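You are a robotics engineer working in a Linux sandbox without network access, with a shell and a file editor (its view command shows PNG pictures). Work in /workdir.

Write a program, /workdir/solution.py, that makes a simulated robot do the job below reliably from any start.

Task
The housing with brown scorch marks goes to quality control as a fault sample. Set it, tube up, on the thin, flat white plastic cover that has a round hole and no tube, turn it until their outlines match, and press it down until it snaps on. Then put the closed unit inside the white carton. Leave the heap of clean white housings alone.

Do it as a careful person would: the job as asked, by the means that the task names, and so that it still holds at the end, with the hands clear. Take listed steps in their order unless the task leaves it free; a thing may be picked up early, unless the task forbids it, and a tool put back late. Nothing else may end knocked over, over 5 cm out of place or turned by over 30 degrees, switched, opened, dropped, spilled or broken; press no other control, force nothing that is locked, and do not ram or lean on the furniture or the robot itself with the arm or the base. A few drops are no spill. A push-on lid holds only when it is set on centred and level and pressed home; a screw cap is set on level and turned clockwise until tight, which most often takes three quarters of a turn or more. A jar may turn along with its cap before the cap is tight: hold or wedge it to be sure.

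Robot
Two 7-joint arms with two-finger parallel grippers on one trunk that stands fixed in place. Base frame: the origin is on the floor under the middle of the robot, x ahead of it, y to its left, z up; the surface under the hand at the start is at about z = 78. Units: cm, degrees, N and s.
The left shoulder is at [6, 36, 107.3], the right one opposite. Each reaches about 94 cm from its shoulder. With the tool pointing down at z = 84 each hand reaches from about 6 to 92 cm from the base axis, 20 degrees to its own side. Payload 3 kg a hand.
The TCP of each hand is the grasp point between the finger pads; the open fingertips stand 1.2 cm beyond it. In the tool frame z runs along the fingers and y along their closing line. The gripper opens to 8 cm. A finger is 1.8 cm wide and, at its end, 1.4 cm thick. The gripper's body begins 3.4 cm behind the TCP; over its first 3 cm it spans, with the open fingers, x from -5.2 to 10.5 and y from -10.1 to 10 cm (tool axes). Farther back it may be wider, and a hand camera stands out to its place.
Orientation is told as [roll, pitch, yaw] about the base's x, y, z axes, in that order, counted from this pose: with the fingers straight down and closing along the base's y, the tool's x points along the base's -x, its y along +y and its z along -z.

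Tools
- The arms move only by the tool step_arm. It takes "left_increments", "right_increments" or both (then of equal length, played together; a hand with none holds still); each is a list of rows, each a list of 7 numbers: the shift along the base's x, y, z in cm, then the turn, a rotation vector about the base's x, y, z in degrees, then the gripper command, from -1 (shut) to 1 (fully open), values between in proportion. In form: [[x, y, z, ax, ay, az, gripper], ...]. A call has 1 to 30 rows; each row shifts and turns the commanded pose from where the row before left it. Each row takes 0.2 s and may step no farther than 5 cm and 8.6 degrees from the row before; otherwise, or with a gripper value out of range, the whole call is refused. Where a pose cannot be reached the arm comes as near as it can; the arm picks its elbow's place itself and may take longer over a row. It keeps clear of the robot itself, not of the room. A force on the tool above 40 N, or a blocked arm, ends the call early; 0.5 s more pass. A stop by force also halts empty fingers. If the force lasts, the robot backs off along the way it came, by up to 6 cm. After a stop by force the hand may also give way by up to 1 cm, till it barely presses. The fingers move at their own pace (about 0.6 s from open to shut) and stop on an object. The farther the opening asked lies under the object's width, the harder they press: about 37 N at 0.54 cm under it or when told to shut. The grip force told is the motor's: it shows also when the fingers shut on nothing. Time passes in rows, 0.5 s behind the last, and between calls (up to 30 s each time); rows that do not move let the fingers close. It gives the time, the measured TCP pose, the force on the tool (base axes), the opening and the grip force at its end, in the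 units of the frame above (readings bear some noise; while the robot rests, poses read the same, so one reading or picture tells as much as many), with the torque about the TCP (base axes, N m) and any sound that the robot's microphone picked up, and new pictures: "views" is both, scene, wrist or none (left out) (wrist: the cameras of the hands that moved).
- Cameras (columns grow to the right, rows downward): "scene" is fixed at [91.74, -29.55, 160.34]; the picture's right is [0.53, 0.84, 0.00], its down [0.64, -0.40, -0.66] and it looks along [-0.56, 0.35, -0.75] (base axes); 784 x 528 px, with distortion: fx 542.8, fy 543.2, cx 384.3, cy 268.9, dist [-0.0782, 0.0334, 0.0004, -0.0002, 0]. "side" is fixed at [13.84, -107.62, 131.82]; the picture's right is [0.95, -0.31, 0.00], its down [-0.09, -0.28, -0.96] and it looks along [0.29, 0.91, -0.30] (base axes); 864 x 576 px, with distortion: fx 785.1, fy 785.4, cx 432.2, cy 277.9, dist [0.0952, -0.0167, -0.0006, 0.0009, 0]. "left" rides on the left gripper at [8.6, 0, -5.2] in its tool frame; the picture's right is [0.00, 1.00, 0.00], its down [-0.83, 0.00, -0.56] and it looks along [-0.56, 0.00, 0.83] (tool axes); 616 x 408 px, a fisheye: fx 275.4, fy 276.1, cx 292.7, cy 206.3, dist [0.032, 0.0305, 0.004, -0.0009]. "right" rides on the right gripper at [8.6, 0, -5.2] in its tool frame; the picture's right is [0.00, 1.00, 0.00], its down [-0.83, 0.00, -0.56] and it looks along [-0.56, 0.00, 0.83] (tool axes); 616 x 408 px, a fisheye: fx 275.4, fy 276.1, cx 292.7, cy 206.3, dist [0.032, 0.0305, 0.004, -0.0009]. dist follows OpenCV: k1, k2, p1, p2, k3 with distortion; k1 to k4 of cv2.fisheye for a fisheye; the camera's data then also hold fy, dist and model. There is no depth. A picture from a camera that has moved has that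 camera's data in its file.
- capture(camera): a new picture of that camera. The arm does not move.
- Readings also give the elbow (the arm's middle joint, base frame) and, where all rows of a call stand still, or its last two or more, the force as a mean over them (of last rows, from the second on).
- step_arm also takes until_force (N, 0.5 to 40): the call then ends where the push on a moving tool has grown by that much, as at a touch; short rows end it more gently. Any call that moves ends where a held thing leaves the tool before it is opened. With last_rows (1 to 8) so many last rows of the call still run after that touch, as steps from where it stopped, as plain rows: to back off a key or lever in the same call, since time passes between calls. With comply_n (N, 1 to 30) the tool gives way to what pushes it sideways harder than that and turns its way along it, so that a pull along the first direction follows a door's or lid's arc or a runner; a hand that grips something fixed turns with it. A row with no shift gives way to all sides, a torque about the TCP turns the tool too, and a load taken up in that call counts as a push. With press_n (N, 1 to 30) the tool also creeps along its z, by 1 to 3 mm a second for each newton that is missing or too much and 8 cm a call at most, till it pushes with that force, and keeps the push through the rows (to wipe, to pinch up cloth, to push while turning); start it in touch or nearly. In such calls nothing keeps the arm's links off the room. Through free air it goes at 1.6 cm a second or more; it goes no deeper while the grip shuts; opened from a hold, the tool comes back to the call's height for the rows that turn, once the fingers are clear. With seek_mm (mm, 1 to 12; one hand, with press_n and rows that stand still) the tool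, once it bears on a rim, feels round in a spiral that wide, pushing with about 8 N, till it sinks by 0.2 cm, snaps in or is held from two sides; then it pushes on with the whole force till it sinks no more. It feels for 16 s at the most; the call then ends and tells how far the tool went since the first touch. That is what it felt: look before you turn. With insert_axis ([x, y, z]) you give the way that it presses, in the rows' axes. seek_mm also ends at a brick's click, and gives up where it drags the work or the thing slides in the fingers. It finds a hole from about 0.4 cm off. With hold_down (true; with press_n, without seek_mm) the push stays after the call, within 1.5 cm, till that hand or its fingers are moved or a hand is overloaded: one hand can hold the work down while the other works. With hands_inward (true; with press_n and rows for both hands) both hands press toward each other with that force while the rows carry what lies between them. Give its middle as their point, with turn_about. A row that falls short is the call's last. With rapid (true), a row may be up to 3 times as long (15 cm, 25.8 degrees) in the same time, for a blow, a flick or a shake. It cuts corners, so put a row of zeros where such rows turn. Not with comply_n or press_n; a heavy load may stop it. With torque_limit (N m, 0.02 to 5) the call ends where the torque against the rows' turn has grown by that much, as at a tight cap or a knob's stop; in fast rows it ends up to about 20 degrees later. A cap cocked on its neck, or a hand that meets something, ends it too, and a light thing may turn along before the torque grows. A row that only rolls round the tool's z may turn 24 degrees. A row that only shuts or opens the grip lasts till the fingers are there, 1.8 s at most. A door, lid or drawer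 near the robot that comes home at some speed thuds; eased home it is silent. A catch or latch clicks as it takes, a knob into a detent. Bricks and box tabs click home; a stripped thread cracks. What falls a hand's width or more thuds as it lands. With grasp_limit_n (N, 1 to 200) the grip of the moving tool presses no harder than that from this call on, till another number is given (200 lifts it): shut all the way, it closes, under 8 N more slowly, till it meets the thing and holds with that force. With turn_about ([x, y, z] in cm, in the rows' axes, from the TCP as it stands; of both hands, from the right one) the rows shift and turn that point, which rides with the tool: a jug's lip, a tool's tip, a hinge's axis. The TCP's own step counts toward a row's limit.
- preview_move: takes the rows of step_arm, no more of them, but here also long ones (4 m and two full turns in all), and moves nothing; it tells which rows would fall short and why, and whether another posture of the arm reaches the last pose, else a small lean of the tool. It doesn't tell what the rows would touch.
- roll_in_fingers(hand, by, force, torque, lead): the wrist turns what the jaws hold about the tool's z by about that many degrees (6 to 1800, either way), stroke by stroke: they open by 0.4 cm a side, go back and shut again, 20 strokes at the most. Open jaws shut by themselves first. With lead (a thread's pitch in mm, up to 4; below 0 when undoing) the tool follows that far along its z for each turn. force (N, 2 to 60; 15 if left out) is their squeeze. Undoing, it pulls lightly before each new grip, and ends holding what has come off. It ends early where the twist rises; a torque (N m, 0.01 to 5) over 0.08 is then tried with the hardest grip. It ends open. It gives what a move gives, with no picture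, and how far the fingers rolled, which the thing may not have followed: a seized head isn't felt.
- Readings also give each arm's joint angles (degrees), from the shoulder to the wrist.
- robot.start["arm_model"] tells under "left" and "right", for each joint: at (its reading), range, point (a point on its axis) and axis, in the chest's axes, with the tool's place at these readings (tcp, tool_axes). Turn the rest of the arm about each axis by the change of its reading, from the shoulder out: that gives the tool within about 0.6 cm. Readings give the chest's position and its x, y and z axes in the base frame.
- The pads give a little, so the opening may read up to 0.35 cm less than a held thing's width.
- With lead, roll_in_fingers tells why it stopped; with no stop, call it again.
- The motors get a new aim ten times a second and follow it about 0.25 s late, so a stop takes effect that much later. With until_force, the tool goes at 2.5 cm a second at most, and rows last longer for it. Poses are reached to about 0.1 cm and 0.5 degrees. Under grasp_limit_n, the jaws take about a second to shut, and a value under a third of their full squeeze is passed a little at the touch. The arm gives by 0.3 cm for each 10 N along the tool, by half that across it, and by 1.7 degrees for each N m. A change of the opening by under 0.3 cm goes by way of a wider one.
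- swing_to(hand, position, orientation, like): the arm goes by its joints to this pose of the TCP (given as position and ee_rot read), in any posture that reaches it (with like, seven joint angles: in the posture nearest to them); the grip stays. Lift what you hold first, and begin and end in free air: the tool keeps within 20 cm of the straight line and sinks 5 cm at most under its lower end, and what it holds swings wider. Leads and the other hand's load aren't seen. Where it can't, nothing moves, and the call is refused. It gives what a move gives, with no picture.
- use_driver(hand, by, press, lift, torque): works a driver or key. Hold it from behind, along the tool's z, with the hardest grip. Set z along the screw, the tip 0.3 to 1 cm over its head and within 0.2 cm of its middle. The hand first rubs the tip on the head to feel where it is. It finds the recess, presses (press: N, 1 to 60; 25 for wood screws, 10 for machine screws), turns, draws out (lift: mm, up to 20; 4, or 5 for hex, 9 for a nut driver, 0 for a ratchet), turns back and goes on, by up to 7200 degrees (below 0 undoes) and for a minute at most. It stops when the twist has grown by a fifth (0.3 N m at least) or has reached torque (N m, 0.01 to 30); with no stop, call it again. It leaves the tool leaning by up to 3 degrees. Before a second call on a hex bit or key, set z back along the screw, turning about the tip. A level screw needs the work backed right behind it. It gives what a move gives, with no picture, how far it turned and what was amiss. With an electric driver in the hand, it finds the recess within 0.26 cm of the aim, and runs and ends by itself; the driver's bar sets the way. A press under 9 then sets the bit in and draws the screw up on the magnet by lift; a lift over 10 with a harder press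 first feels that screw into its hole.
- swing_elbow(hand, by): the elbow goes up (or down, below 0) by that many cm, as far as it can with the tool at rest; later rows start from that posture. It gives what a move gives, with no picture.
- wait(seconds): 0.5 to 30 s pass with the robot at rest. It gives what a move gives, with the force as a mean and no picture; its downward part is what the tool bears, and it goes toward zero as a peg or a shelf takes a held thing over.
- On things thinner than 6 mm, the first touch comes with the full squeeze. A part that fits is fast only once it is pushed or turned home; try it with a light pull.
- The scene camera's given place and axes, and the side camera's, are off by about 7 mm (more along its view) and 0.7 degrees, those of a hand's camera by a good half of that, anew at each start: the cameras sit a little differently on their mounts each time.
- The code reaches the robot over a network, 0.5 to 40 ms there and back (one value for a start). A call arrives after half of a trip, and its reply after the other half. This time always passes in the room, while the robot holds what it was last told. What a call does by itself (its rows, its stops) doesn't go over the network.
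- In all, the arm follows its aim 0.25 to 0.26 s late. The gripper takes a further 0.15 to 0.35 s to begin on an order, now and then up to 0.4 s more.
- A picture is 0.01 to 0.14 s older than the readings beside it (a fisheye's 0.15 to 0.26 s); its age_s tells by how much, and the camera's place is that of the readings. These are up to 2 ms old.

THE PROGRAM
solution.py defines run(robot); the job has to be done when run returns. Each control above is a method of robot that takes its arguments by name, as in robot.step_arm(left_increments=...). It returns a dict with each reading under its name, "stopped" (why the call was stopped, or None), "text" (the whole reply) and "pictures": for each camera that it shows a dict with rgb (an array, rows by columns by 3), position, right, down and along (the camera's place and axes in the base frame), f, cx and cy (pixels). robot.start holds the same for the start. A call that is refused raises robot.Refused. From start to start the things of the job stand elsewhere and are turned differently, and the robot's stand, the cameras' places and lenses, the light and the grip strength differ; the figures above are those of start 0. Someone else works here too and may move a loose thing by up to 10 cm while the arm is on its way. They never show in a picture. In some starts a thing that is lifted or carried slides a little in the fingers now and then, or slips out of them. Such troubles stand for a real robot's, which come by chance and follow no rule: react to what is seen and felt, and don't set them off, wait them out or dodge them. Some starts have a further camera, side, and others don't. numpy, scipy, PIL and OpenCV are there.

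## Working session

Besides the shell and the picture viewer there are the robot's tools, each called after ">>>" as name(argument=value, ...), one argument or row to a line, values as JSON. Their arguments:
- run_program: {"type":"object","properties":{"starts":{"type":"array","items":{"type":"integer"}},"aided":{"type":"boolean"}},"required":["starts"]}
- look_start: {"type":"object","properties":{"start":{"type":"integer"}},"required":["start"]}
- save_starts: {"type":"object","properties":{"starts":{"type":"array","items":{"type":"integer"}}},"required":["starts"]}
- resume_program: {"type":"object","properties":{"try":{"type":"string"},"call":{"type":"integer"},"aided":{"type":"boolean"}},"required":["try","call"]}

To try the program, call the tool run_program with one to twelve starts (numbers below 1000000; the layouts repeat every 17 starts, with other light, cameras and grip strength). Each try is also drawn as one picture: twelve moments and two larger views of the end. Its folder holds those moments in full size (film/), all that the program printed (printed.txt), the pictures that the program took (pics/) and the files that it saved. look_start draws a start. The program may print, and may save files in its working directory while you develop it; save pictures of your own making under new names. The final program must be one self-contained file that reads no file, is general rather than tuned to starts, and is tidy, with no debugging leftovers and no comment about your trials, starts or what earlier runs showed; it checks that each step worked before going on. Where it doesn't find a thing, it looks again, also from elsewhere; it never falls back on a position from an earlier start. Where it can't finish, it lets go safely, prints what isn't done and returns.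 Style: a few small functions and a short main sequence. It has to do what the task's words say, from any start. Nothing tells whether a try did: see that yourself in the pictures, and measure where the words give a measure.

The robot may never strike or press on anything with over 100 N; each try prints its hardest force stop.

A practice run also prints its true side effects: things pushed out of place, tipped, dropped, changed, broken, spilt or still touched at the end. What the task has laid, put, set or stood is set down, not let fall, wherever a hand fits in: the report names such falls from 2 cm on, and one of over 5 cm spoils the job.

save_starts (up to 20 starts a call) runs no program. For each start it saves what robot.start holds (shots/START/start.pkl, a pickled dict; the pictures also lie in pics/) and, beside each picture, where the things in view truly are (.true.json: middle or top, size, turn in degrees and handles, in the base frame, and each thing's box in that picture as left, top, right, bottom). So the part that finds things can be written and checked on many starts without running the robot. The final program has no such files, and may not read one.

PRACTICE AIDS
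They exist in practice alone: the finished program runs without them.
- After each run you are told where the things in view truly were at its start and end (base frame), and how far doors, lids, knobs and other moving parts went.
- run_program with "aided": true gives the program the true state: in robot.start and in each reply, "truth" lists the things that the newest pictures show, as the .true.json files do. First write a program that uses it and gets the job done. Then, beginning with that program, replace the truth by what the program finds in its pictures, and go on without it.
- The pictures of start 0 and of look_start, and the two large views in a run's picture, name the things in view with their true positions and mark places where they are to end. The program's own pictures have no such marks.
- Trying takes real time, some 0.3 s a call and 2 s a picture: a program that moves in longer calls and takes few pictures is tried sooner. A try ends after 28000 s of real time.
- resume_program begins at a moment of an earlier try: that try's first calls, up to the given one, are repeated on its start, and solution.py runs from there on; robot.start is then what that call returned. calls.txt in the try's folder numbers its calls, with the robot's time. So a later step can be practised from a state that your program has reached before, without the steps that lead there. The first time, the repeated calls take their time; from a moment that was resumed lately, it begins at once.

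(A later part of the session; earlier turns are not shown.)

```bash
cd /workdir; wc -l dev/p1_vision.py dev/p2_task.py dev/p3_log.py; cat dev/p1_vision.py
```

```text
  450 dev/p1_vision.py
  531 dev/p2_task.py
   59 dev/p3_log.py
 1040 total
"""Snap the scorched housing onto the flat cover and put the closed unit into the white carton.

Things are found by fitting edge models to the pictures of the hand cameras.
Poses are 4 x 4 matrices in the base frame; lengths are in cm, angles in degrees.
"""
import cv2
import numpy as np
from scipy import ndimage
from scipy.spatial.transform import Rotation

TABLE = 78.0


# ---------------------------------------------------------------- geometry

def frame(shift=(0, 0, 0), turn=(0, 0, 0)):
    """The pose given by a shift and a rotation vector."""
    pose = np.eye(4)
    pose[:3, :3] = cv2.Rodrigues(np.radians(np.array(turn, float)))[0]
    pose[:3, 3] = shift
    return pose


def stand(x, y, yaw):
    """An upright frame on the table."""
    return frame((x, y, TABLE), (0, 0, yaw))


def up(height):
    return frame((0, 0, height))


def inv(pose):
    return np.linalg.inv(pose)


def place(pose, points):
    return np.asarray(points, float) @ pose[:3, :3].T + pose[:3, 3]


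def unit(vectors):
    return vectors / (np.linalg.norm(vectors, axis=-1, keepdims=True) + 1e-9)


def rotvec(pose):
    return Rotation.from_matrix(pose[:3, :3]).as_rotvec(degrees=True)


def heading(pose):
    """The turn about the vertical that is left of a pose when its lean is taken out."""
    return np.degrees(np.arctan2(pose[1, 0] - pose[0, 1], pose[0, 0] + pose[1, 1]))


def apart(a, b):
    return np.linalg.norm(a[:3, 3] - b[:3, 3])


def arc(x, y, radius, start=0, end=360):
    angles = np.radians(np.linspace(start, end, 25))
    return np.c_[x + radius * np.cos(angles), y + radius * np.sin(angles)]


def at_height(line, z):
    return np.c_[line, np.broadcast_to(z, len(line))]


def along(line, spacing):
    """Evenly spaced points on a polyline, and its direction at each."""
    line = np.asarray(line, float)
    way = np.r_[0, np.cumsum(np.linalg.norm(np.diff(line, axis=0), axis=1))]
    marks = np.linspace(0, way[-1], max(5, round(way[-1] / spacing) + 1))
    ends = np.stack([np.interp(marks, way, column) for column in line.T], axis=1)
    return (ends[1:] + ends[:-1]) / 2, unit(np.diff(ends, axis=0))


# ---------------------------------------------------------------- models of the things

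CREASE, RIM, OUTLINE = 0, 1, 2


class Shape:
    """Edges to look for, and upright prisms (outline, bottom, top) that hide what is behind them.

    Seen from above, a RIM is brighter on its left; a CREASE may be brighter on either side.
    An OUTLINE shows only against the background, and may be a RIM as well.
    """

    def __init__(self, edges, prisms, rest, spacing, cell):
        samples = [along(line, spacing) for _, line in edges]
        self.points = np.vstack([points for points, _ in samples])
        self.tangents = np.vstack([tangents for _, tangents in samples])
        kinds = np.repeat([kind for kind, _ in edges], [len(p) for p, _ in samples])
        self.rims, self.outlines = kinds & RIM > 0, kinds & OUTLINE > 0
        self.outward = unit(np.cross(self.tangents, (0, 0, 1)) + (1e-6, 0, 0))
        self.rest, self.cell = rest, cell
        self.bottom, self.top = np.full((400, 400), np.inf), np.full((400, 400), -np.inf)
        for outline, bottom, top in prisms:
            corners = np.round(np.asarray(outline) / cell + 200).astype(np.int32)
            inside = cv2.fillPoly(np.zeros((400, 400), np.uint8), [corners], 1) > 0
            self.bottom[inside] = np.minimum(self.bottom[inside], bottom)
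            self.top[inside] = np.maximum(self.top[inside], top)
        self.levels = np.linspace(self.bottom.min(), self.top.max(), 40)

    def blocks(self, eye, points):
        """Whether each line of sight meets the shape before its point, and beyond it."""
        rays = points - eye
        depth = (self.levels - eye[2]) / rays[:, 2:]
        spots = eye[:2] + depth[..., None] * rays[:, None, :2]
        cols, rows = np.clip(np.round(spots / self.cell + 200), 0, 399).astype(int).transpose(2, 0, 1)
        hit = (self.levels >= self.bottom[rows, cols]) & (self.levels <= self.top[rows, cols]) & (depth > 0)
        return (hit & (depth < 1)).any(axis=1), (hit & (depth >= 1)).any(axis=1)


# Housing and cover share one frame: its origin is on the tube's axis in the plane where they
# meet, z runs up the tube and x toward the open end of the D-shaped outline.
OPEN_END = np.array([(3.66, -3.2), (3.91, -2.86), (4.18, -2.25), (4.34, -1.58), (4.45, -0.8), (4.49, 0),
                     (4.44, 1.42), (4.48, 1.98), (4.64, 2.48), (4.85, 2.92), (4.89, 3.2)])
WALL = np.vstack([OPEN_END[-1], arc(0, 0, 3.2, 90, 270), OPEN_END[0]])
BODY = np.vstack([WALL, OPEN_END])
LUGS = [(-2.58, -2.39, 223), (1.31, -3.52, 270), (3.36, -3.52, 270),
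        (4.39, 3.52, 90), (3.84, 3.52, 90), (-2.2, 2.76, 129)]
CUP = (-2.82, 1.9)
CUP_LUGS = [(-4.06, 1.01, 216), (-4.13, 2.63, 151), (-2.42, 3.35, 75)]
TUBE_RADIUS, TUBE_TOP, COVER_BOTTOM = 1.23, 3.46, -0.58
ON_LEGS = frame((0, 0, 1.67), (-8.4, -9.7, 0))
LEANING = [frame((0, 0, 0.6 + lean / 12), (x, y, 0)) for lean in (13, 27) for x, y in arc(0, 0, lean)[:-1:3]]
OVERTURNED = [frame((0, 0, 3.3), (x, y, 0)) for x, y in [(0, 0), *arc(0, 0, 44)[:-1:3]]]


def lug_edges(lugs, z):
    lines = [arc(x, y, 0.26, facing - 100, facing + 100) for x, y, facing in lugs]
    lines += [arc(x, y, 0.11)[::-1] for x, y, _ in lugs]
    return [(RIM, at_height(line, z)) for line in lines]


def ring_edges(x, y, radius, z):
    return [(RIM, at_height(line, z)) for line in (arc(x, y, radius), arc(x, y, radius - 0.16)[::-1])]


def cover_shape():
    edges = [(RIM | OUTLINE, at_height(WALL, z)) for z in (0, COVER_BOTTOM)]
    edges += [(RIM, at_height(arc(0, 0, 1.07)[::-1], -0.45)),
              (RIM, at_height(OPEN_END, np.interp(OPEN_END[:, 1], (-3.2, 0, 2, 3.2), (-0.3, -0.17, -0.16, 0))))]
    prisms = [(BODY, COVER_BOTTOM, -0.47), (np.vstack([WALL, 0.95 * WALL[::-1]]), COVER_BOTTOM, 0)]
    prisms += [(arc(x, y, 0.26), -0.35, -0.05) for x, y, _ in LUGS]
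    return Shape(edges + lug_edges(LUGS, 0), prisms, ON_LEGS, 0.14, 0.04)


def housing_shape(closed):
    bottom = COVER_BOTTOM if closed else 0
    edges = [(OUTLINE, at_height(line, z)) for line, z in
             ((BODY, 0.85), (WALL, bottom), (arc(*CUP, 1.36), 0.65))]
    edges += lug_edges(LUGS[:-1], 0.33) + lug_edges(CUP_LUGS, 1.5)
    edges += ring_edges(*CUP, 1.36, 1.5) + ring_edges(0, 0, TUBE_RADIUS, TUBE_TOP)
    prisms = [(BODY, bottom, 0.85), (arc(*CUP, 1.36), 0.65, 1.5), (arc(0, 0, TUBE_RADIUS), 0.85, TUBE_TOP)]
    prisms += [(arc(x, y, 0.26), bottom / 2, 0.33) for x, y, _ in LUGS]
    prisms += [(arc(x, y, 0.26), 0.75, 1.5) for x, y, _ in CUP_LUGS]
    return Shape(edges, prisms, ON_LEGS if closed else np.eye(4), 0.14, 0.04)


def upturned_shape():
    """The housing or the unit after a half turn about x."""
    def turned(line):
        return line[::-1] * (1, -1)

    edges = [(RIM | OUTLINE, at_height(turned(WALL), 0.5)), (RIM, at_height(turned(OPEN_END), 0.4)),
             (RIM, at_height(arc(0, 0, 1.07)[::-1], 0.5)), (OUTLINE, at_height(turned(BODY), -0.85)),
             (OUTLINE, at_height(turned(arc(*CUP, 1.36)), -1.1))]
    edges += [(RIM, at_height(turned(arc(x, y, 0.26, facing - 100, facing + 100)), 0.3)) for x, y, facing in LUGS]
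    prisms = [(turned(BODY), -0.85, 0.42), (turned(arc(*CUP, 1.36)), -1.5, -0.65), (arc(0, 0, TUBE_RADIUS), -TUBE_TOP, 0)]
    return Shape(edges, prisms, OVERTURNED[0], 0.14, 0.04)


# The carton's frame lies in the middle of its floor; the end at -x is open.
# Its walls (from, to, height) are a short one with its flap, the closed end and the one with the top flap.
CARTON_WALLS = [((-17.0, -10.05), (-10.25, -11.75), 8.0), ((-10.25, -11.75), (10.25, -11.75), 9.2),
                ((10.25, -11.75), (10.25, 11.75), 9.2), ((10.25, 11.75), (-10.25, 11.75), 14.2)]


def carton_shape():
    corners = np.array([(-10.25, -11.75), (10.25, -11.75), (10.25, 11.75), (-10.25, 11.75)])
    lines = [at_height(corners[:3], 9.2), at_height(corners[[0, 1, 2, 3, 0]], 0.15)]
    lines += [[(x, y, 0), (x, y, 9.2)] for x, y in corners]
    lines += [[(10.25, 11.75, 9.2), (10.25, 12.3, 14.2), (-10.25, 12.3, 14.2), (-10.25, 11.75, 9.2)],
              [(-10.25, -11.75, 8.0), (-17.0, -10.05, 8.0), (-17.0, -10.05, 0.3)],
              [(-10.25, 7.4, 0.2), (-18.7, 7.4, 1.9), (-18.7, -11.5, 1.9), (-10.25, -11.5, 0.2)]]
    prisms = [([a, b], 1.5, height - 1) for a, b, height in CARTON_WALLS]
    return Shape([(CREASE, line) for line in lines], prisms, np.eye(4), 0.7, 0.25)


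COVER, HOUSING, UNIT = cover_shape(), housing_shape(False), housing_shape(True)
UPTURNED, CARTON = upturned_shape(), carton_shape()


# ---------------------------------------------------------------- pictures

def sample(image, pixels):
    return ndimage.map_coordinates(image, [pixels[..., 1], pixels[..., 0]], order=1, mode="nearest")


class View:
    """A picture of a hand's fisheye camera, with the hand's state at that moment."""

    def __init__(self, picture, hand):
        self.lens, self.hand, self.tool, self.gap = picture, hand, hand.pose, hand.gap
        self.rgb = cv2.GaussianBlur(picture["rgb"].astype(np.float32), (0, 0), 0.6)
        axes = Rotation.from_matrix(np.array([picture["right"], picture["down"], picture["along"]]).T)
        self.nominal = frame(picture["position"], axes.as_rotvec(degrees=True))

    def camera(self, mount=None):
        mount = self.hand.mount if mount is None else mount
        return self.nominal @ frame(mount[:3], mount[3:])

    def project(self, points, mount=None):
        lens, rays = self.lens, place(inv(self.camera(mount)), points)
        angle = np.arctan2(np.hypot(rays[..., 0], rays[..., 1]), rays[..., 2])
        bent = angle * np.polyval([*lens["dist"][::-1], 1], angle ** 2)
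        return unit(rays[..., :2]) * bent[..., None] * (lens["f"], lens["fy"]) + (lens["cx"], lens["cy"])

    def shows(self, points):
        """Whether points lie within the picture and are not behind the gripper."""
        pixels = self.project(points)
        shown = ((pixels > 4) & (pixels < np.array(self.rgb.shape[1::-1]) - 5)).all(axis=-1)
        shown &= np.linalg.norm(pixels - (self.lens["cx"], self.lens["cy"]), axis=-1) < 1.12 * self.lens["f"]
        eye, points = (inv(self.tool) @ self.camera())[:3, 3], place(inv(self.tool), points)
        for x in (3.4, 1.1, 0.0, -1.1):
            depth = (x - eye[0]) / (points[..., 0] - eye[0])
            _, y, z = np.moveaxis(eye + depth[..., None] * (points - eye), -1, 0)
            beside = np.abs(y) - self.gap / 2
            finger = (x < 2) & (z < 1.5) & (beside > -0.2) & (beside < 1.9 + np.maximum(0, -z))
            shown &= ~((depth > 0) & (depth < 1) & (finger | (z < -3.2)))
        return shown

    def edges(self, shape, pose, held=None):
        """The shape's edge points that should show: their indices, pixels and normals in the picture."""
        eye = self.camera()[:3, 3]
        beside = shape.points + 2 * shape.cell * shape.outward + (0, 0, 0.02)
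        hidden, backed = shape.blocks(place(inv(pose), eye), beside)
        keep = ~hidden & ~(backed & shape.outlines) & self.shows(place(pose, shape.points))
        if held is not None:
            to_held = inv(self.tool @ held)
            for margin in ((0, 0, 0), (0.15, 0, 0), (-0.15, 0, 0), (0, 0.15, 0), (0, -0.15, 0)):
                keep &= ~UNIT.blocks(place(to_held, eye) + margin, place(to_held @ pose, shape.points) + margin)[0]
        index = np.flatnonzero(keep)
        pixels, ahead, outside = (self.project(place(pose, shape.points[index] + 0.02 * step))
                                  for step in (0, shape.tangents[index], shape.outward[index]))
        normals = unit((ahead - pixels)[:, ::-1] * (1, -1))
        normals *= np.where(((outside - pixels) * normals).sum(axis=1) < 0, -1, 1)[:, None]
        return index, pixels, normals

    def match(self, shape, pose, reach, held=None):
        """For each edge point that should show, the best edge in the picture within reach (pixels)."""
        index, pixels, normals = self.edges(shape, pose, held)
        steps = np.arange(-reach - 0.5, reach + 0.6, 0.25)
        profiles = sample(self.rgb[..., 0], pixels[:, None] + steps[:, None] * normals[:, None])
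        drops, steps = profiles[:, :-4] - profiles[:, 4:], steps[2:-2]
        drops = np.where(shape.rims[index, None], np.maximum(drops, 0), np.abs(drops))
        best = (drops * np.exp(-(steps / reach) ** 2)).argmax(axis=1)
        near = np.abs(steps - steps[best, None]) < 1.1
        weights = np.where(near, drops, 0) ** 4 + 1e-9
        offsets = (weights * steps).sum(axis=1) / weights.sum(axis=1)
        height = drops[np.arange(len(best)), best]
        return index, pixels + offsets[:, None] * normals, normals, height ** 2 / (height ** 2 + 12), offsets

    def agreement(self, shape, pose, held=None):
        """How well the picture bears out the shape at this pose, from 0 to 1."""
        *_, strength, offsets = self.match(shape, pose, 3, held)
        return (strength * np.exp(-(offsets / 1.3) ** 2)).sum() / max(len(strength), 0.15 * len(shape.points))


# ---------------------------------------------------------------- finding things

# How far a fitted pose may give way, as shifts and turns.
ON_TABLE = (2, 2, 0.15, 0.4, 0.4, 20)
NEAR_TABLE = (2, 2, 0.6, 0.8, 0.8, 20)
LOOSE = (2, 2, 0.8, 8, 8, 20)
IN_FINGERS = (0.3, 0.3, 0.3, 3, 3, 6)
MOUNT_SPREAD = (0.45, 0.45, 0.45, 0.45, 0.45, 0.45)


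def fit(shape, views, seed, spread, held=None, seen=()):
    """Refine a pose, which may give way by about spread.

    Given the poses seen in each single view, the error of the camera's mount is worked out too.
    """
    hand = views[0].hand
    state = np.r_[np.zeros(7), hand.mount if seen else []]
    stiffness = 1 / np.r_[spread, 0.3, MOUNT_SPREAD if seen else []] ** 2

    def pose_of(state):
        return frame(seed[:3, 3] + state[:3], state[3:6]) @ frame(-seed[:3, 3]) @ seed

    def misses(state):
        mount = state[7:] if seen else None
        return np.concatenate([
            ((view.project(place(pose_of(state), shape.points[index]), mount) - pixels) * normals).sum(axis=1)
            + state[6] for view, (index, pixels, normals, _, _) in zip(views, matches)])

    matches = [view.match(shape, pose, 3) for view, pose in zip(views, seen)]
    for reach in (80, 20, 6, 6, 4, 3, 2, 2)[0 if seen else 2:]:
        if reach < 10:
            matches = [view.match(shape, pose_of(state), reach, held) for view in views]
        strength, start = np.concatenate([match[3] for match in matches]), misses(state)
        slopes = np.stack([(misses(state + 0.01 * e) - start) / 0.01 for e in np.eye(len(state))], axis=1)
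        step = np.zeros(len(state))
        for _ in range(5):
            weighted = slopes.T * strength / (1 + ((start + slopes @ step) / (0.35 * reach)) ** 2) ** 2 / 3
            step = -np.linalg.solve(weighted @ slopes + np.diag(stiffness), weighted @ start + stiffness * state)
        state += step
        if seen:
            hand.mount = state[7:].copy()
    return pose_of(state)


def edge_maps(view, slack):
    """For each of 24 directions, how clearly the picture darkens that way within slack (pixels) of each pixel."""
    slope = np.stack([ndimage.gaussian_filter(view.rgb[..., 0], 0.7, order=o) for o in ((0, 1), (1, 0))], axis=-1)
    size = np.linalg.norm(slope, axis=-1) + 1e-6
    disc = cv2.getStructuringElement(cv2.MORPH_ELLIPSE, (2 * round(slack / 2) + 1,) * 2)
    maps = [np.maximum(-slope @ way / size, 0) ** 4 * size / (size + 2) for way in np.float32(arc(0, 0, 1)[:-1])]
    return np.stack([cv2.GaussianBlur(cv2.dilate(each, disc), (0, 0), slack / 3) for each in maps], axis=-1)


def sweep(shape, view, spot, rests, held=None):
    """Try the shape, lying in these ways, at every turn and place near the spot; give the most promising poses."""
    radius, step = {CARTON: (9, 0.75), UPTURNED: (4.4, 0.4)}.get(shape, (3, 0.3))
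    centre = view.project(place(stand(*spot, 0), [(0, 0, 0), (step, 0, 0), (0, step, 0)]))
    maps = edge_maps(view, 0.8 * np.linalg.norm(centre[1:] - centre[0], axis=1).max())
    shifts = np.mgrid[-radius:radius + step:step, -radius:radius + step:step].reshape(2, -1).T

    def best_shift(pose):
        index, pixels, normals = (part[::2] for part in view.edges(shape, pose, held))
        points = place(pose, shape.points[index])
        motion = np.stack([view.project(points + axis) - pixels for axis in np.eye(3)[:2]], axis=1)
        cols, rows = np.clip(np.round(pixels[:, None] + shifts @ motion), 0, np.array(maps.shape[1::-1]) - 1).astype(int).T
        ways = np.round(np.degrees(np.arctan2(normals[:, 1], normals[:, 0])) / 15).astype(int)
        found = np.maximum(maps[rows, cols, ways % 24], maps[rows, cols, (ways + 12) % 24] * ~shape.rims[index])
        scores = found.sum(axis=1) / max(len(index), 0.1 * len(shape.points))
        return scores.max(), frame((*shifts[scores.argmax()], 0)) @ pose

    peaks = []
    for rest in rests:
        tries = [best_shift(stand(*spot, yaw) @ rest) for yaw in range(0, 360, 6)]
        local_best = ndimage.maximum_filter1d([score for score, _ in tries], 7, mode="wrap")
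        peaks += [each for each, score in zip(tries, local_best) if each[0] == score]
    return [pose for _, pose in sorted(peaks, key=lambda peak: -peak[0])[:3 + len(rests) // 2]]


CELL = 0.5
GRID = np.moveaxis(np.mgrid[15:100:CELL, -75:75:CELL], 0, -1)


def colours(view, points):
    pixels = view.project(points)
    return [sample(view.rgb[..., channel], pixels) for channel in range(3)]


def top_view(view, height):
    """The red, green and blue that the view shows at GRID, this high over the table, and where it shows."""
    points = np.dstack([GRID, np.full(GRID.shape[:2], TABLE + height)])
    return *colours(view, points), view.shows(points)


def bare_table(views):
    """Where on GRID at least one view shows the teal table top."""
    bare = np.zeros(GRID.shape[:2], bool)
    for view in views:
        red, green, blue, shown = top_view(view, 0)
        bare |= shown & (red < 0.88 * green) & (blue < 1.6 * green) & (green < 1.25 * blue)
    return ndimage.binary_opening(bare, iterations=1)


def warmth(red, blue):
    return (red - blue) / (red + blue + 20)


def looks_right(shape, view, pose):
    """Whether a housing here is blotched with brown, or a cover plain white, holed and lying alone."""
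    if shape in (CARTON, UPTURNED):
        return True
    face = np.vstack([along(BODY * size, 0.3)[0] for size in (0.55, 0.7, 0.85)])
    red, _, blue = colours(view, place(pose, at_height(face, -0.3 if shape is COVER else 0.9)))
    if shape is not COVER:
        return np.ptp(np.percentile(warmth(red, blue), (20, 90))) > 0.06
    white = np.median(red)
    around = colours(view, place(pose, at_height(along(BODY * 1.45, 0.3)[0], 0)))[0]
    hole = colours(view, place(pose, [(0, 0, -0.45)]))[0]
    return np.mean(red > 0.75 * white) > 0.85 and np.mean(around < 0.8 * white) > 0.7 and hole[0] < 0.8 * white


def likely_places(shape, view):
    """Places where the view shows a patch of about the shape's size and colour, best first."""
    red, green, blue, shown = top_view(view, 2)
    distance = CELL * np.hypot(*np.mgrid[-15:16, -15:16])
    disc, ring = distance < 3.3, np.abs(distance - 6.5) < 1
    allowed = shown & (np.linalg.norm(GRID - view.nominal[:2, 3], axis=-1) < (60 if shape is CARTON else 42))
    if shape not in (COVER, CARTON):
        grey = np.minimum(red, blue)
        white = shown & (grey >= np.percentile(grey[shown], 95))
        red, green, blue = (200 * each / np.median(each[white]) for each in (red, green, blue))
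        brown = np.clip(np.minimum(warmth(red, blue), 2 * warmth(red, green)), 0, 0.2) * shown
        response = ndimage.gaussian_filter(brown * (warmth(red, blue) < 0.35), 4.5)
        response -= cv2.dilate(ndimage.gaussian_filter(brown, 3), ring.astype(np.uint8))
    else:
        white = np.clip(red / np.percentile(red[shown], 97), 0, 0.7) * (np.abs(warmth(red, blue)) < 0.2) * shown
        table = np.argwhere(bare_table([view]))[:, ::-1]
        allowed &= len(table) > 2 and cv2.fillConvexPoly(np.zeros(shown.shape), cv2.convexHull(table), 1) > 0
        response = (ndimage.gaussian_filter(white * allowed, 8 / CELL) if shape is CARTON
                    else cv2.filter2D(white, -1, disc / disc.sum() - 1.5 * ring / ring.sum()))
    response *= allowed
    peaks = (response == ndimage.maximum_filter(response, 15)) & (response > 0.3 * max(response.max(), 0.005))
    return GRID[peaks][np.argsort(-response[peaks])][:3]


def unmoved(before, now):
    return before is not None and apart(before, now) < 1.5 and abs(heading(inv(before) @ now)) < 10


def lies_normally(shape, pose):
    return np.linalg.norm(pose[2, :3] - shape.rest[2, :3]) < 0.05 and pose[2, 3] - shape.rest[2, 3] < TABLE + 1


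def searches(shape, view, last, held):
    """Seeds to fit from, how far they may give way, and whether they lie where the shape was last seen."""
    tight = ON_TABLE if view.hand.calibrated else NEAR_TABLE
    if last is not None:
        base = stand(*last[:2, 3], heading(last))
        rest, spread = (shape.rest, tight) if lies_normally(shape, last) else (inv(base) @ last, LOOSE)
        yield [base @ rest] + sweep(shape, view, last[:2, 3], [rest], held), spread, True
    spots = likely_places(shape, view)
    if shape is not UPTURNED:
        yield [seed for spot in spots for seed in sweep(shape, view, spot, [shape.rest], held)], tight, False
    if shape not in (COVER, CARTON) and len(spots):
        yield sweep(shape, view, spots[0], OVERTURNED if shape is UPTURNED else LEANING), LOOSE, False


def locate(shape, view, last=None, held=None):
    """The pose of the shape in this view, or None. Less proof is asked of a thing that has stayed in its place."""
    proof = {COVER: (0.63, 0.57), CARTON: (0.6, 0.42), UPTURNED: (0.56, 0.5)}.get(shape, (0.48, 0.42))
    found, best, proven = None, 0, False
    for seeds, spread, known in searches(shape, view, last, held):
        least_shown = 0.35 if known else 0.7 if shape is CARTON else 0.9
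        for pose in (fit(shape, [view], seed, spread, held) for seed in seeds):
            score = view.agreement(shape, pose, held)
            if (score > best and view.shows(place(pose, shape.points)).mean() > least_shown
                    and (known or looks_right(shape, view, pose))):
                found, best, proven = pose, score, score > proof[bool(unmoved(last, pose))]
        if proven and (best > 0.62 or apart(view.nominal, found) > 30):
            break
    return found if proven else None
```

```bash
cd /workdir; cat dev/p2_task.py
```

```text
# ---------------------------------------------------------------- hands

DOWN = np.diag([-1.0, 1.0, -1.0, 1.0])
OPEN, AJAR, SHUT = 1.0, 0.25, -1.0
LOW, HOVER, CARRY = TABLE + 8, TABLE + 16, TABLE + 21
AWKWARD, IMPOSSIBLE = 1.2, 10


class Trouble(Exception):
    """A step has not worked, so the table has to be looked at anew."""


def level(tool, z):
    """The tool pose moved straight up or down to this height."""
    return up(z - tool[2, 3]) @ tool


def shifted(tool, spot):
    """The tool pose moved sideways to this spot."""
    return frame((*(spot - tool[:2, 3]), 0)) @ tool


def upright(x, y, z, yaw):
    return frame((x, y, z), (0, 0, yaw)) @ DOWN


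class Hand:
    """One arm: its readings, the error of its camera's mount and the pose of what it holds."""

    def __init__(self, robot, side):
        self.robot, self.side, self.sign = robot, side, 1 if side == "left" else -1
        self.shoulder = np.array([6, 36 * self.sign, 107.3])
        self.grip, self.grasp, self.held = OPEN, None, None
        self.mount, self.calibrated = np.zeros(6), False
        self.read(robot.start)

    def read(self, reply):
        turn = Rotation.from_euler("xyz", reply[self.side + "_ee_rot"], degrees=True).as_rotvec(degrees=True)
        self.pose = frame(reply[self.side + "_position"], turn) @ DOWN
        self.gap = reply[self.side + "_finger_gap"]
        if self.held is not None and abs(self.gap - 2 * TUBE_RADIUS) > 0.5:
            self.held = None
            raise Trouble("the tube is not between the fingers")
        return reply

    def easy_yaw(self, tool):
        """The tool's yaw that puts the wrist into the middle of its range at this place."""
        x, y, _ = tool[:3, 3] - self.shoulder
        return np.degrees(np.arctan2(y, x)) - 45 * self.sign

    def twist(self, tool):
        return (heading(tool @ DOWN) - self.easy_yaw(tool) + 180) % 360 - 180

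    def spare_reach(self, tool):
        x, y, z = place(inv(tool), self.shoulder)
        return 70.2 - np.hypot(np.hypot(x, y) - 8.8, z + 20.7)

    def step(self, rows, **options):
        rows = [[*map(float, row), self.grip] for row in rows]
        return self.read(self.robot.step_arm(**{self.side + "_increments": rows}, **options))

    def path(self, start, goal, pace):
        """Poses on the straight way between two tool poses, turning the way that the wrist allows."""
        spin = self.twist(goal) + self.easy_yaw(goal) - self.twist(start) - self.easy_yaw(start)
        lean = rotvec(frame(turn=(0, 0, -spin)) @ goal @ inv(start))
        count = int(max(apart(goal, start) / pace, np.hypot(spin, np.linalg.norm(lean)) / 7.5)) + 1
        return [frame(start[:3, 3] + t * (goal - start)[:3, 3], (0, 0, t * spin)) @ frame(turn=t * lean)
                @ frame(-start[:3, 3]) @ start for t in np.linspace(0, 1, count + 1)]

    def move(self, goal, pace=3.5, **options):
        """Go straight to a tool pose, or as near as the arm reaches; give the last reply."""
        goal = frame(unit(self.shoulder - goal[:3, 3]) * max(0, -self.spare_reach(goal))) @ goal
        poses = self.path(self.pose, goal, pace)
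        rows = [(*(b - a)[:3, 3], *rotvec(b @ inv(a))) for a, b in zip(poses, poses[1:])]
        for first in range(0, len(rows), 30):
            reply = self.step(rows[first:first + 30], **options)
            if reply["stopped"]:
                break
        if not options and apart(goal, self.pose) > 1.5:
            raise Trouble(f"the {self.side} hand did not get through ({reply['stopped']})")
        return reply

    def settle(self, goal):
        """Go to a pose and work off what is left of the error."""
        for _ in range(4):
            self.move(goal, 1.5)
            self.read(self.robot.wait(seconds=0.5))
            if apart(goal, self.pose) < 0.06 and np.linalg.norm(rotvec(inv(goal) @ self.pose)) < 0.5:
                break
        if apart(goal, self.pose) > 0.4:
            raise Trouble(f"the {self.side} hand does not get to its aim")

    def travel(self, goal, height):
        """Rise to this height at least, cross over and come down to the pose."""
        if self.pose[2, 3] < height - 0.5:
            self.move(level(self.pose, height))
        self.move(level(goal, max(height, goal[2, 3])))
        if goal[2, 3] < height - 0.5:
            self.move(goal)

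    def set_grip(self, grip):
        self.grip = grip
        self.step([np.zeros(6)] * 3)

    def look(self):
        self.read(self.robot.wait(seconds=0.5))
        return View(self.robot.capture(camera=self.side)["pictures"][self.side], self)

    def park(self):
        self.travel(upright(42, 50 * self.sign, TABLE + 36, 0), CARRY)


# ---------------------------------------------------------------- the workbench

# Points on the underside of the gripper's body, with its camera, and round the wrist (tool frame).
PALM = [(3, -10.2), (3, -3), (10.8, -3), (10.8, 3), (3, 3), (3, 10.2), (-3, 10.2),
        (-3, 3), (-5.3, 3), (-5.3, -3), (-3, -3), (-3, -10.2), (3, -10.2)]
HAND_POINTS = np.vstack([at_height(along(PALM, 1.0)[0], z) for z in (-3.4, -5.5, -7.7, -10)])
LOOKOUTS = [(60, 22, 46), (54, 42, 40), (62, 6, 40), (48, 24, 36), (70, 32, 36)]


def wall_distance(carton, points):
    """How far each point is from the carton's walls."""
    points = place(inv(carton), points)
    distances = []
    for a, b, height in CARTON_WALLS:
        wall, offset = np.subtract(b, a), points[..., :2] - a
        across = offset - np.clip(offset @ wall / (wall @ wall), 0, 1)[..., None] * wall
        distances.append(np.hypot(np.linalg.norm(across, axis=-1), np.maximum(points[..., 2] - height, 0)))
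    return np.min(distances, axis=0)


class Bench:
    """Both hands, and what they have seen of the table."""

    def __init__(self, robot):
        self.hands = [Hand(robot, "right"), Hand(robot, "left")]
        self.carton, self.bare, self.views = None, None, []
        self.closed, self.vain_searches = False, 0

    def other(self, hand):
        return self.hands[hand is self.hands[0]]

    def nearest(self, pose):
        return min(self.hands, key=lambda hand: np.linalg.norm(pose[:3, 3] - hand.shoulder))

    def holder(self):
        return next((hand for hand in self.hands if hand.held is not None), None)

    def lookouts(self):
        """Hands and places to look from; one of them is over the carton once that is known."""
        for number, (x, y, height) in enumerate(LOOKOUTS):
            for hand in self.hands:
                yield hand, (x, y * hand.sign, TABLE + height)
            if number == 0 and self.carton is not None and self.closed:
                yield self.nearest(self.carton), self.carton[:3, 3] + (2, 0, 28)

    def survey(self, *shapes):
        """Look down with the empty hands till the carton and the shapes are found; give None for a shape unseen."""
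        found, views = dict.fromkeys((CARTON, *shapes)), []
        for hand, spot in self.lookouts():
            if hand.held is None and any(pose is None for pose in found.values()):
                self.make_way(hand)
                hand.travel(frame(np.add(spot, (0, 0, 1.5 * self.vain_searches)), (0, 22, 0)) @ DOWN, CARRY)
                hand.set_grip(OPEN)
                views.append(hand.look())
                found = {shape: locate(shape, views[-1], self.carton if shape is CARTON else None)
                         if pose is None else pose for shape, pose in found.items()}
        self.vain_searches += any(pose is None for pose in found.values())
        if found[CARTON] is None:
            raise Trouble("the carton is not to be seen")
        self.carton, self.bare, self.views = found[CARTON], bare_table(views), views
        return [found[shape] for shape in shapes]

    def make_way(self, hand):
        """Park the other hand unless it holds something or is out of the way already."""
        other = self.other(hand)
        if other.held is None and other.pose[1, 3] * other.sign < 45:
            other.park()

    def strain(self, hand, tool):
        """How near a tool pose comes to the arm's limits, the table and the carton."""
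        points = place(tool, HAND_POINTS)
        spare = np.array([hand.spare_reach(tool), (140 - abs(hand.twist(tool))) / 12,
                          5 * (points[:, 2].min() - TABLE - 0.7), 2 * (wall_distance(self.carton, points).min() - 1)])
        return np.exp(-spare / 2).sum() + IMPOSSIBLE * (spare.min() < 0)

    def clutter(self, tool):
        """The share of the hand that would be over anything but bare table."""
        cells = (place(tool, HAND_POINTS)[:, :2] - GRID[0, 0]) / CELL
        return 1 - sample(self.bare.astype(float), cells[:, ::-1]).mean()

    def free_spot(self, hand, taker):
        """A bare place clear of the carton, near this hand and within reach of the taker too."""
        points = np.dstack([GRID, np.full(GRID.shape[:2], TABLE)])
        spare = [CELL * ndimage.distance_transform_edt(self.bare) - 6, (wall_distance(self.carton, points) - 11) / 2]
        spare += [73 - np.linalg.norm(GRID - each.shoulder[:2], axis=-1) for each in (hand, taker)]
        score = np.minimum(np.min(spare, axis=0), 3) - 0.03 * np.linalg.norm(GRID - hand.pose[:2, 3], axis=-1)
        return GRID[np.unravel_index(score.argmax(), score.shape)]

    def in_carton(self, pose):
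        return (np.abs(inv(self.carton) @ pose)[:3, 3] < (8, 10.5, 6)).all()


# ---------------------------------------------------------------- picking and placing

# The tool in the part's frame: on the tube, at any turn about it, and leaning if the reach calls for it.
GRASPS = [frame((0, 0, 2.9 + abs(lean) / 200), (0, 0, yaw)) @ frame(turn=(0, lean, 0)) @ DOWN
          for yaw in range(0, 360, 5) for lean in (0, -10, 10, -20, 20, -26, 26, -32, 32)]


def best_grasp(bench, hand, *poses):
    """The easiest grasp for a part that has to be in all these poses, and its worst strain."""
    grasp = min(GRASPS, key=lambda grasp: 5 * grasp[2, 2] + sum(
        bench.strain(hand, pose @ grasp) + 0.3 * bench.clutter(pose @ grasp) for pose in poses))
    return grasp, max(bench.strain(hand, pose @ grasp) for pose in poses)


def see(hand, shape, last):
    """Look for a thing that was at this pose; give the view and where the thing is now."""
    view = hand.look()
    pose = locate(shape, view, last, hand.held)
    if pose is None:
        raise Trouble("a thing is no longer where it was seen")
    return view, pose


def inspect(bench, hand, shape, pose):
    """Look at a part from close by and give its pose.

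    The first time, a hand looks from three sides, which also tells how its camera sits on it.
    """
    bench.make_way(hand)
    views, seen, above = [], [], upright(*pose[:2, 3], HOVER, 0)
    for yaw in (0,) if hand.calibrated else (-55, 0, 55):
        hand.travel(upright(*pose[:2, 3], HOVER, hand.easy_yaw(above) + yaw), HOVER)
        view, pose = see(hand, shape, pose)
        views.append(view)
        seen.append(pose)
    if hand.calibrated:
        return pose
    if lies_normally(shape, pose):
        pose = fit(shape, views, stand(*pose[:2, 3], heading(pose)) @ shape.rest, ON_TABLE, seen=seen)
    else:
        pose = fit(shape, views, pose, LOOSE, seen=seen)
    hand.calibrated = min(view.agreement(shape, pose) for view in views) > 0.5
    if not hand.calibrated:
        hand.mount = np.zeros(6)
        raise Trouble("the views of the part do not agree")
    cartons = (locate(CARTON, view, bench.carton) for view in bench.views if view.hand is hand)
    bench.carton = next((carton for carton in cartons if carton is not None), bench.carton)
    return pose


def pick(bench, hand, shape, pose, *goals):
    """Grip the part by its tube, so that the hand can also bring it to the goals."""
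    bench.make_way(hand)
    if not hand.calibrated:
        pose = inspect(bench, hand, shape, pose)
    hand.grasp, strain = best_grasp(bench, hand, pose, *goals)
    if strain > IMPOSSIBLE:
        raise Trouble("the part is out of reach")
    hand.grip = AJAR
    hand.travel(level(pose @ hand.grasp, HOVER), HOVER)
    for height in (4, 0):
        _, seen = see(hand, shape, pose)
        if not unmoved(pose, seen):
            raise Trouble("the part has been moved")
        pose = seen
        hand.move(pose @ up(height) @ hand.grasp, 1.5, until_force=8)
        if apart(hand.pose, pose @ up(height) @ hand.grasp) > 0.5:
            raise Trouble("the fingers met something on the way down")
    grip(hand, pose)


def grip(hand, pose):
    """Shut the open fingers on the tube of the part at this pose."""
    hand.settle(pose @ hand.grasp)
    hand.set_grip(SHUT)
    hand.held = inv(hand.pose) @ pose
    hand.set_grip(SHUT)


def measure_hold(hand, shape, view):
    """Bring the pose of the part in the fingers up to date; it may have slid or swung in them."""
    best = 0.45
    for swing in (0, -8, 8):
        for slide in (0, 0.4, 0.8, 1.2, 1.6):
            seed = view.tool @ frame((0, 0, slide), (0, swing, 0)) @ inv(hand.grasp)
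            pose = fit(shape, [view], seed, IN_FINGERS)
            if view.agreement(shape, pose) > best:
                best, hand.held = view.agreement(shape, pose), inv(view.tool) @ pose
            if best > 0.68:
                return
    if best == 0.45:
        raise Trouble("the part sits askew in the fingers")


def set_down(hand, pose):
    """Lower the held part to this pose till it touches, let go and rise."""
    tool = pose @ inv(hand.held)
    hand.move(up(2.5) @ tool, 2.5)
    hand.move(up(-1) @ tool, 0.2, until_force=4)
    hand.held = None
    hand.set_grip(AJAR)
    hand.move(hand.pose @ up(-2.5), 1.5)
    hand.move(level(hand.pose, HOVER))


def set_aside(bench, hand, taker):
    """Put the held part on a free spot that the taker reaches; give its new pose."""
    bench.bare |= bare_table([hand.look()])
    x, y = bench.free_spot(hand, taker)
    poses = [stand(x, y, yaw) @ (UNIT if bench.closed else HOUSING).rest for yaw in range(0, 360, 10)]
    pose = min(poses, key=lambda pose: bench.strain(hand, pose @ inv(hand.held))
               + abs(heading(pose @ inv(hand.pose @ hand.held))) / 1000)
    carry(bench, hand, up(3) @ pose @ inv(hand.held))
    set_down(hand, pose)
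    return pose


def carry(bench, hand, goal):
    """Bring the held part to a tool pose, no higher over the table than the carton makes necessary."""
    start, points = hand.pose, np.vstack([HAND_POINTS, place(hand.held, UNIT.points[::8] - (0, 0, 2.5))])

    def room(height, *stops):
        way = [tool for a, b in zip(stops, stops[1:]) for tool in hand.path(level(a, height), level(b, height), 1.5)]
        return way, np.array([wall_distance(bench.carton, place(tool, points)).min() for tool in way])

    if start[2, 3] > HOVER:
        return hand.travel(goal, CARRY)
    for via in (start, shifted(start, bench.free_spot(hand, hand))):
        if room(LOW, start, via, goal)[1].min() > 1:
            hand.travel(level(via, LOW), LOW)
            return hand.travel(goal, LOW)
    way, distances = room(LOW, start, goal)
    rise = way[max(np.argmax(distances < 5) - 1, 0)]
    turned = shifted(goal, rise[:2, 3]) if goal[2, 3] > HOVER else rise
    height = HOVER if room(HOVER, rise, turned, goal)[1].min() > 1 else CARRY
    hand.travel(rise, LOW)
    hand.travel(level(turned, height), height)
    hand.travel(level(goal, height), height)
    hand.move(goal)


def move_aside(bench, taker, shape, pose):
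    """Bring the part to a free spot with the hand that gets at it best; give its new pose."""
    hand = min(bench.hands, key=lambda hand: best_grasp(bench, hand, pose)[1])
    pick(bench, hand, shape, pose)
    return set_aside(bench, hand, taker)


def look_over(bench, hand, shape, pose):
    """Inspect the part with this hand if it gets there easily, or else with the nearest."""
    return inspect(bench, hand if best_grasp(bench, hand, pose)[1] < AWKWARD else bench.nearest(pose), shape, pose)


def take(bench, hand, shape, pose, *goals):
    """Get the part into this hand. If it lies awkwardly for that, it is first moved to a free spot."""
    if best_grasp(bench, hand, pose, *goals)[1] > AWKWARD:
        pose = move_aside(bench, hand, shape, pose)
    pick(bench, hand, shape, pose, *goals)


def tip_over(bench, pose):
    """With shut fingers, swing the raised edge of an upturned part over its lower edge, so that it lands tube up."""
    pose = inspect(bench, bench.nearest(pose), UPTURNED, pose)
    downhill = stand(*pose[:2, 3], np.degrees(np.arctan2(pose[1, 2], pose[0, 2])))
    x, _, z = place(inv(downhill) @ pose, UPTURNED.points).T
    pivot, edge = x[z.argmin()], x.argmin()
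    swing = [place(frame((pivot - 1.2, 0, 0), (0, angle, 0)), (x[edge] - pivot, 0, z[edge])) for angle in range(-15, 76, 10)]
    options = [(hand, [downhill @ upright(*spot, yaw) for spot in swing]) for hand in bench.hands for yaw in range(0, 360, 30)]
    strains = [max(bench.strain(hand, tool) for tool in tools) + (not hand.calibrated) for hand, tools in options]
    if min(strains) > IMPOSSIBLE:
        raise Trouble("the part lies upside down where no hand gets at it")
    hand, tools = options[np.argmin(strains)]
    bench.make_way(hand)
    hand.grip = SHUT
    hand.travel(level(tools[0], HOVER), HOVER)
    for tool in tools:
        if hand.move(tool, 1.5, until_force=8)["stopped"]:
            break
    hand.move(level(hand.pose, CARRY))


def find_upturned(bench):
    """The pose of the scorched part if the last survey shows it upside down."""
    for view in bench.views:
        pose = locate(UPTURNED, view)
        if pose is not None:
            return pose
    raise Trouble("the scorched housing is not to be seen")


# ---------------------------------------------------------------- the job

def line_up(hand, cover):
    """From above the cover, come down in stages till the outlines match just over it."""
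    for height in (3.2, 0.8):
        view = hand.look()
        measure_hold(hand, HOUSING, view)
        seen = locate(COVER, view, cover, hand.held)
        if not unmoved(seen, cover):
            raise Trouble("the cover has been moved")
        cover = seen
        hand.settle(cover @ up(height) @ inv(hand.held))
    return cover


def press(bench, hand, cover, force):
    """Press the housing home and lift it; give the cover's pose if it has not come along."""
    bench.closed = "snap" in hand.move(cover @ up(-1) @ inv(hand.held), 0.15, until_force=force)["text"]
    if bench.closed and apart(hand.pose, cover @ hand.grasp) > 0.4:
        hand.held = None
        hand.set_grip(AJAR)
        grip(hand, cover)
    hand.move(cover @ up(1.5) @ inv(hand.held), 0.5)
    hand.move(cover @ up(5.5) @ inv(hand.held), 2.5)
    left_behind = locate(COVER, hand.look(), cover, hand.held)
    if left_behind is None and not bench.closed:
        raise Trouble("the cover is gone, but no snap was heard")
    bench.closed = left_behind is None
    return left_behind


def close_unit(bench):
    if bench.closed:
        return
    housing, cover = bench.survey(HOUSING, COVER)
    if housing is None:
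        tip_over(bench, find_upturned(bench))
        raise Trouble("the housing lay upside down")
    hand = bench.nearest(housing if cover is None else cover)
    housing = look_over(bench, hand, HOUSING, housing)
    if cover is None:
        if not lies_normally(HOUSING, housing):
            move_aside(bench, hand, HOUSING, housing)
        raise Trouble("the cover was not to be seen")
    take(bench, hand, HOUSING, housing, cover)
    carry(bench, hand, cover @ up(5.5) @ inv(hand.held))
    for force in (12, 15, 18, 20):
        cover = press(bench, hand, line_up(hand, cover), force)
        if bench.closed:
            return
    hand.calibrated = False
    raise Trouble("the housing does not snap on")


def place_in_carton(bench, hand):
    """The pose for the held unit in the carton that leaves the hand most room, and its strain."""
    poses = [bench.carton @ frame((x, y, 0.2), (0, 0, yaw)) @ ON_LEGS
             for x in (-2.5, -1.25, 0) for y in (-2, 0, 2) for yaw in range(0, 360, 6)]
    strains = [bench.strain(hand, pose @ inv(hand.held)) + 0.02 * apart(pose, bench.carton) for pose in poses]
    return poses[np.argmin(strains)], min(strains)


def fetch_unit(bench):
    """Get the unit into a hand that can put it into the carton; give None if it has to stay where it is in there."""
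    holder, taker = bench.holder(), bench.nearest(bench.carton)
    if holder is not None:
        bench.survey()
        if place_in_carton(bench, holder)[1] < AWKWARD:
            return holder
        set_aside(bench, holder, taker)
    pose, = bench.survey(UNIT)
    if pose is None:
        pose = find_upturned(bench)
        if bench.in_carton(pose):
            return None
        tip_over(bench, pose)
        raise Trouble("the unit lay upside down")
    pose = look_over(bench, taker, UNIT, pose)
    if bench.in_carton(pose) and best_grasp(bench, taker, pose)[1] > AWKWARD:
        return None
    take(bench, taker, UNIT, pose)
    return taker


def pack_unit(bench):
    hand = fetch_unit(bench)
    if hand is None:
        print("The unit has slipped into the carton, and lies so that it cannot be set down anew.")
        return
    bench.make_way(hand)
    for _ in range(3):
        pose, strain = place_in_carton(bench, hand)
        if strain > IMPOSSIBLE:
            break
        carry(bench, hand, level(pose @ inv(hand.held), CARRY))
        planned, (_, bench.carton) = bench.carton, see(hand, CARTON, bench.carton)
        pose, strain = place_in_carton(bench, hand)
        if unmoved(planned, bench.carton) and strain < IMPOSSIBLE:
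            hand.move(level(pose @ inv(hand.held), CARRY))
            set_down(hand, pose)
            if not looks_right(UNIT, hand.look(), pose):
                raise Trouble("the unit is not where it was set down")
            return
    raise Trouble("the carton is out of reach")


def let_go(bench):
    """Put down what is held and get both hands off the table."""
    for hand in bench.hands:
        if hand.held is not None:
            set_aside(bench, hand, hand)
        if hand.pose[2, 3] < CARRY - 1:
            hand.set_grip(AJAR)
            hand.move(level(hand.pose, CARRY), until_force=30)


def attempt(robot, bench, *steps):
    """Whether all of the steps went through."""
    try:
        for step in steps:
            step(bench)
    except (Trouble, robot.Refused) as trouble:
        print(f"Setback: {trouble}.")
        return False
    return True


def run(robot):
    bench = Bench(robot)
    done = any(attempt(robot, bench, let_go, close_unit, pack_unit) for _ in range(16) if bench.vain_searches < 6)
    any(attempt(robot, bench, let_go) for _ in range(3))
    if done:
        print("Done: the closed unit lies in the carton.")
    else:
        print("Not done: the unit is " + ("closed, but" if bench.closed else "not closed and") + " not set down in the carton.")
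```

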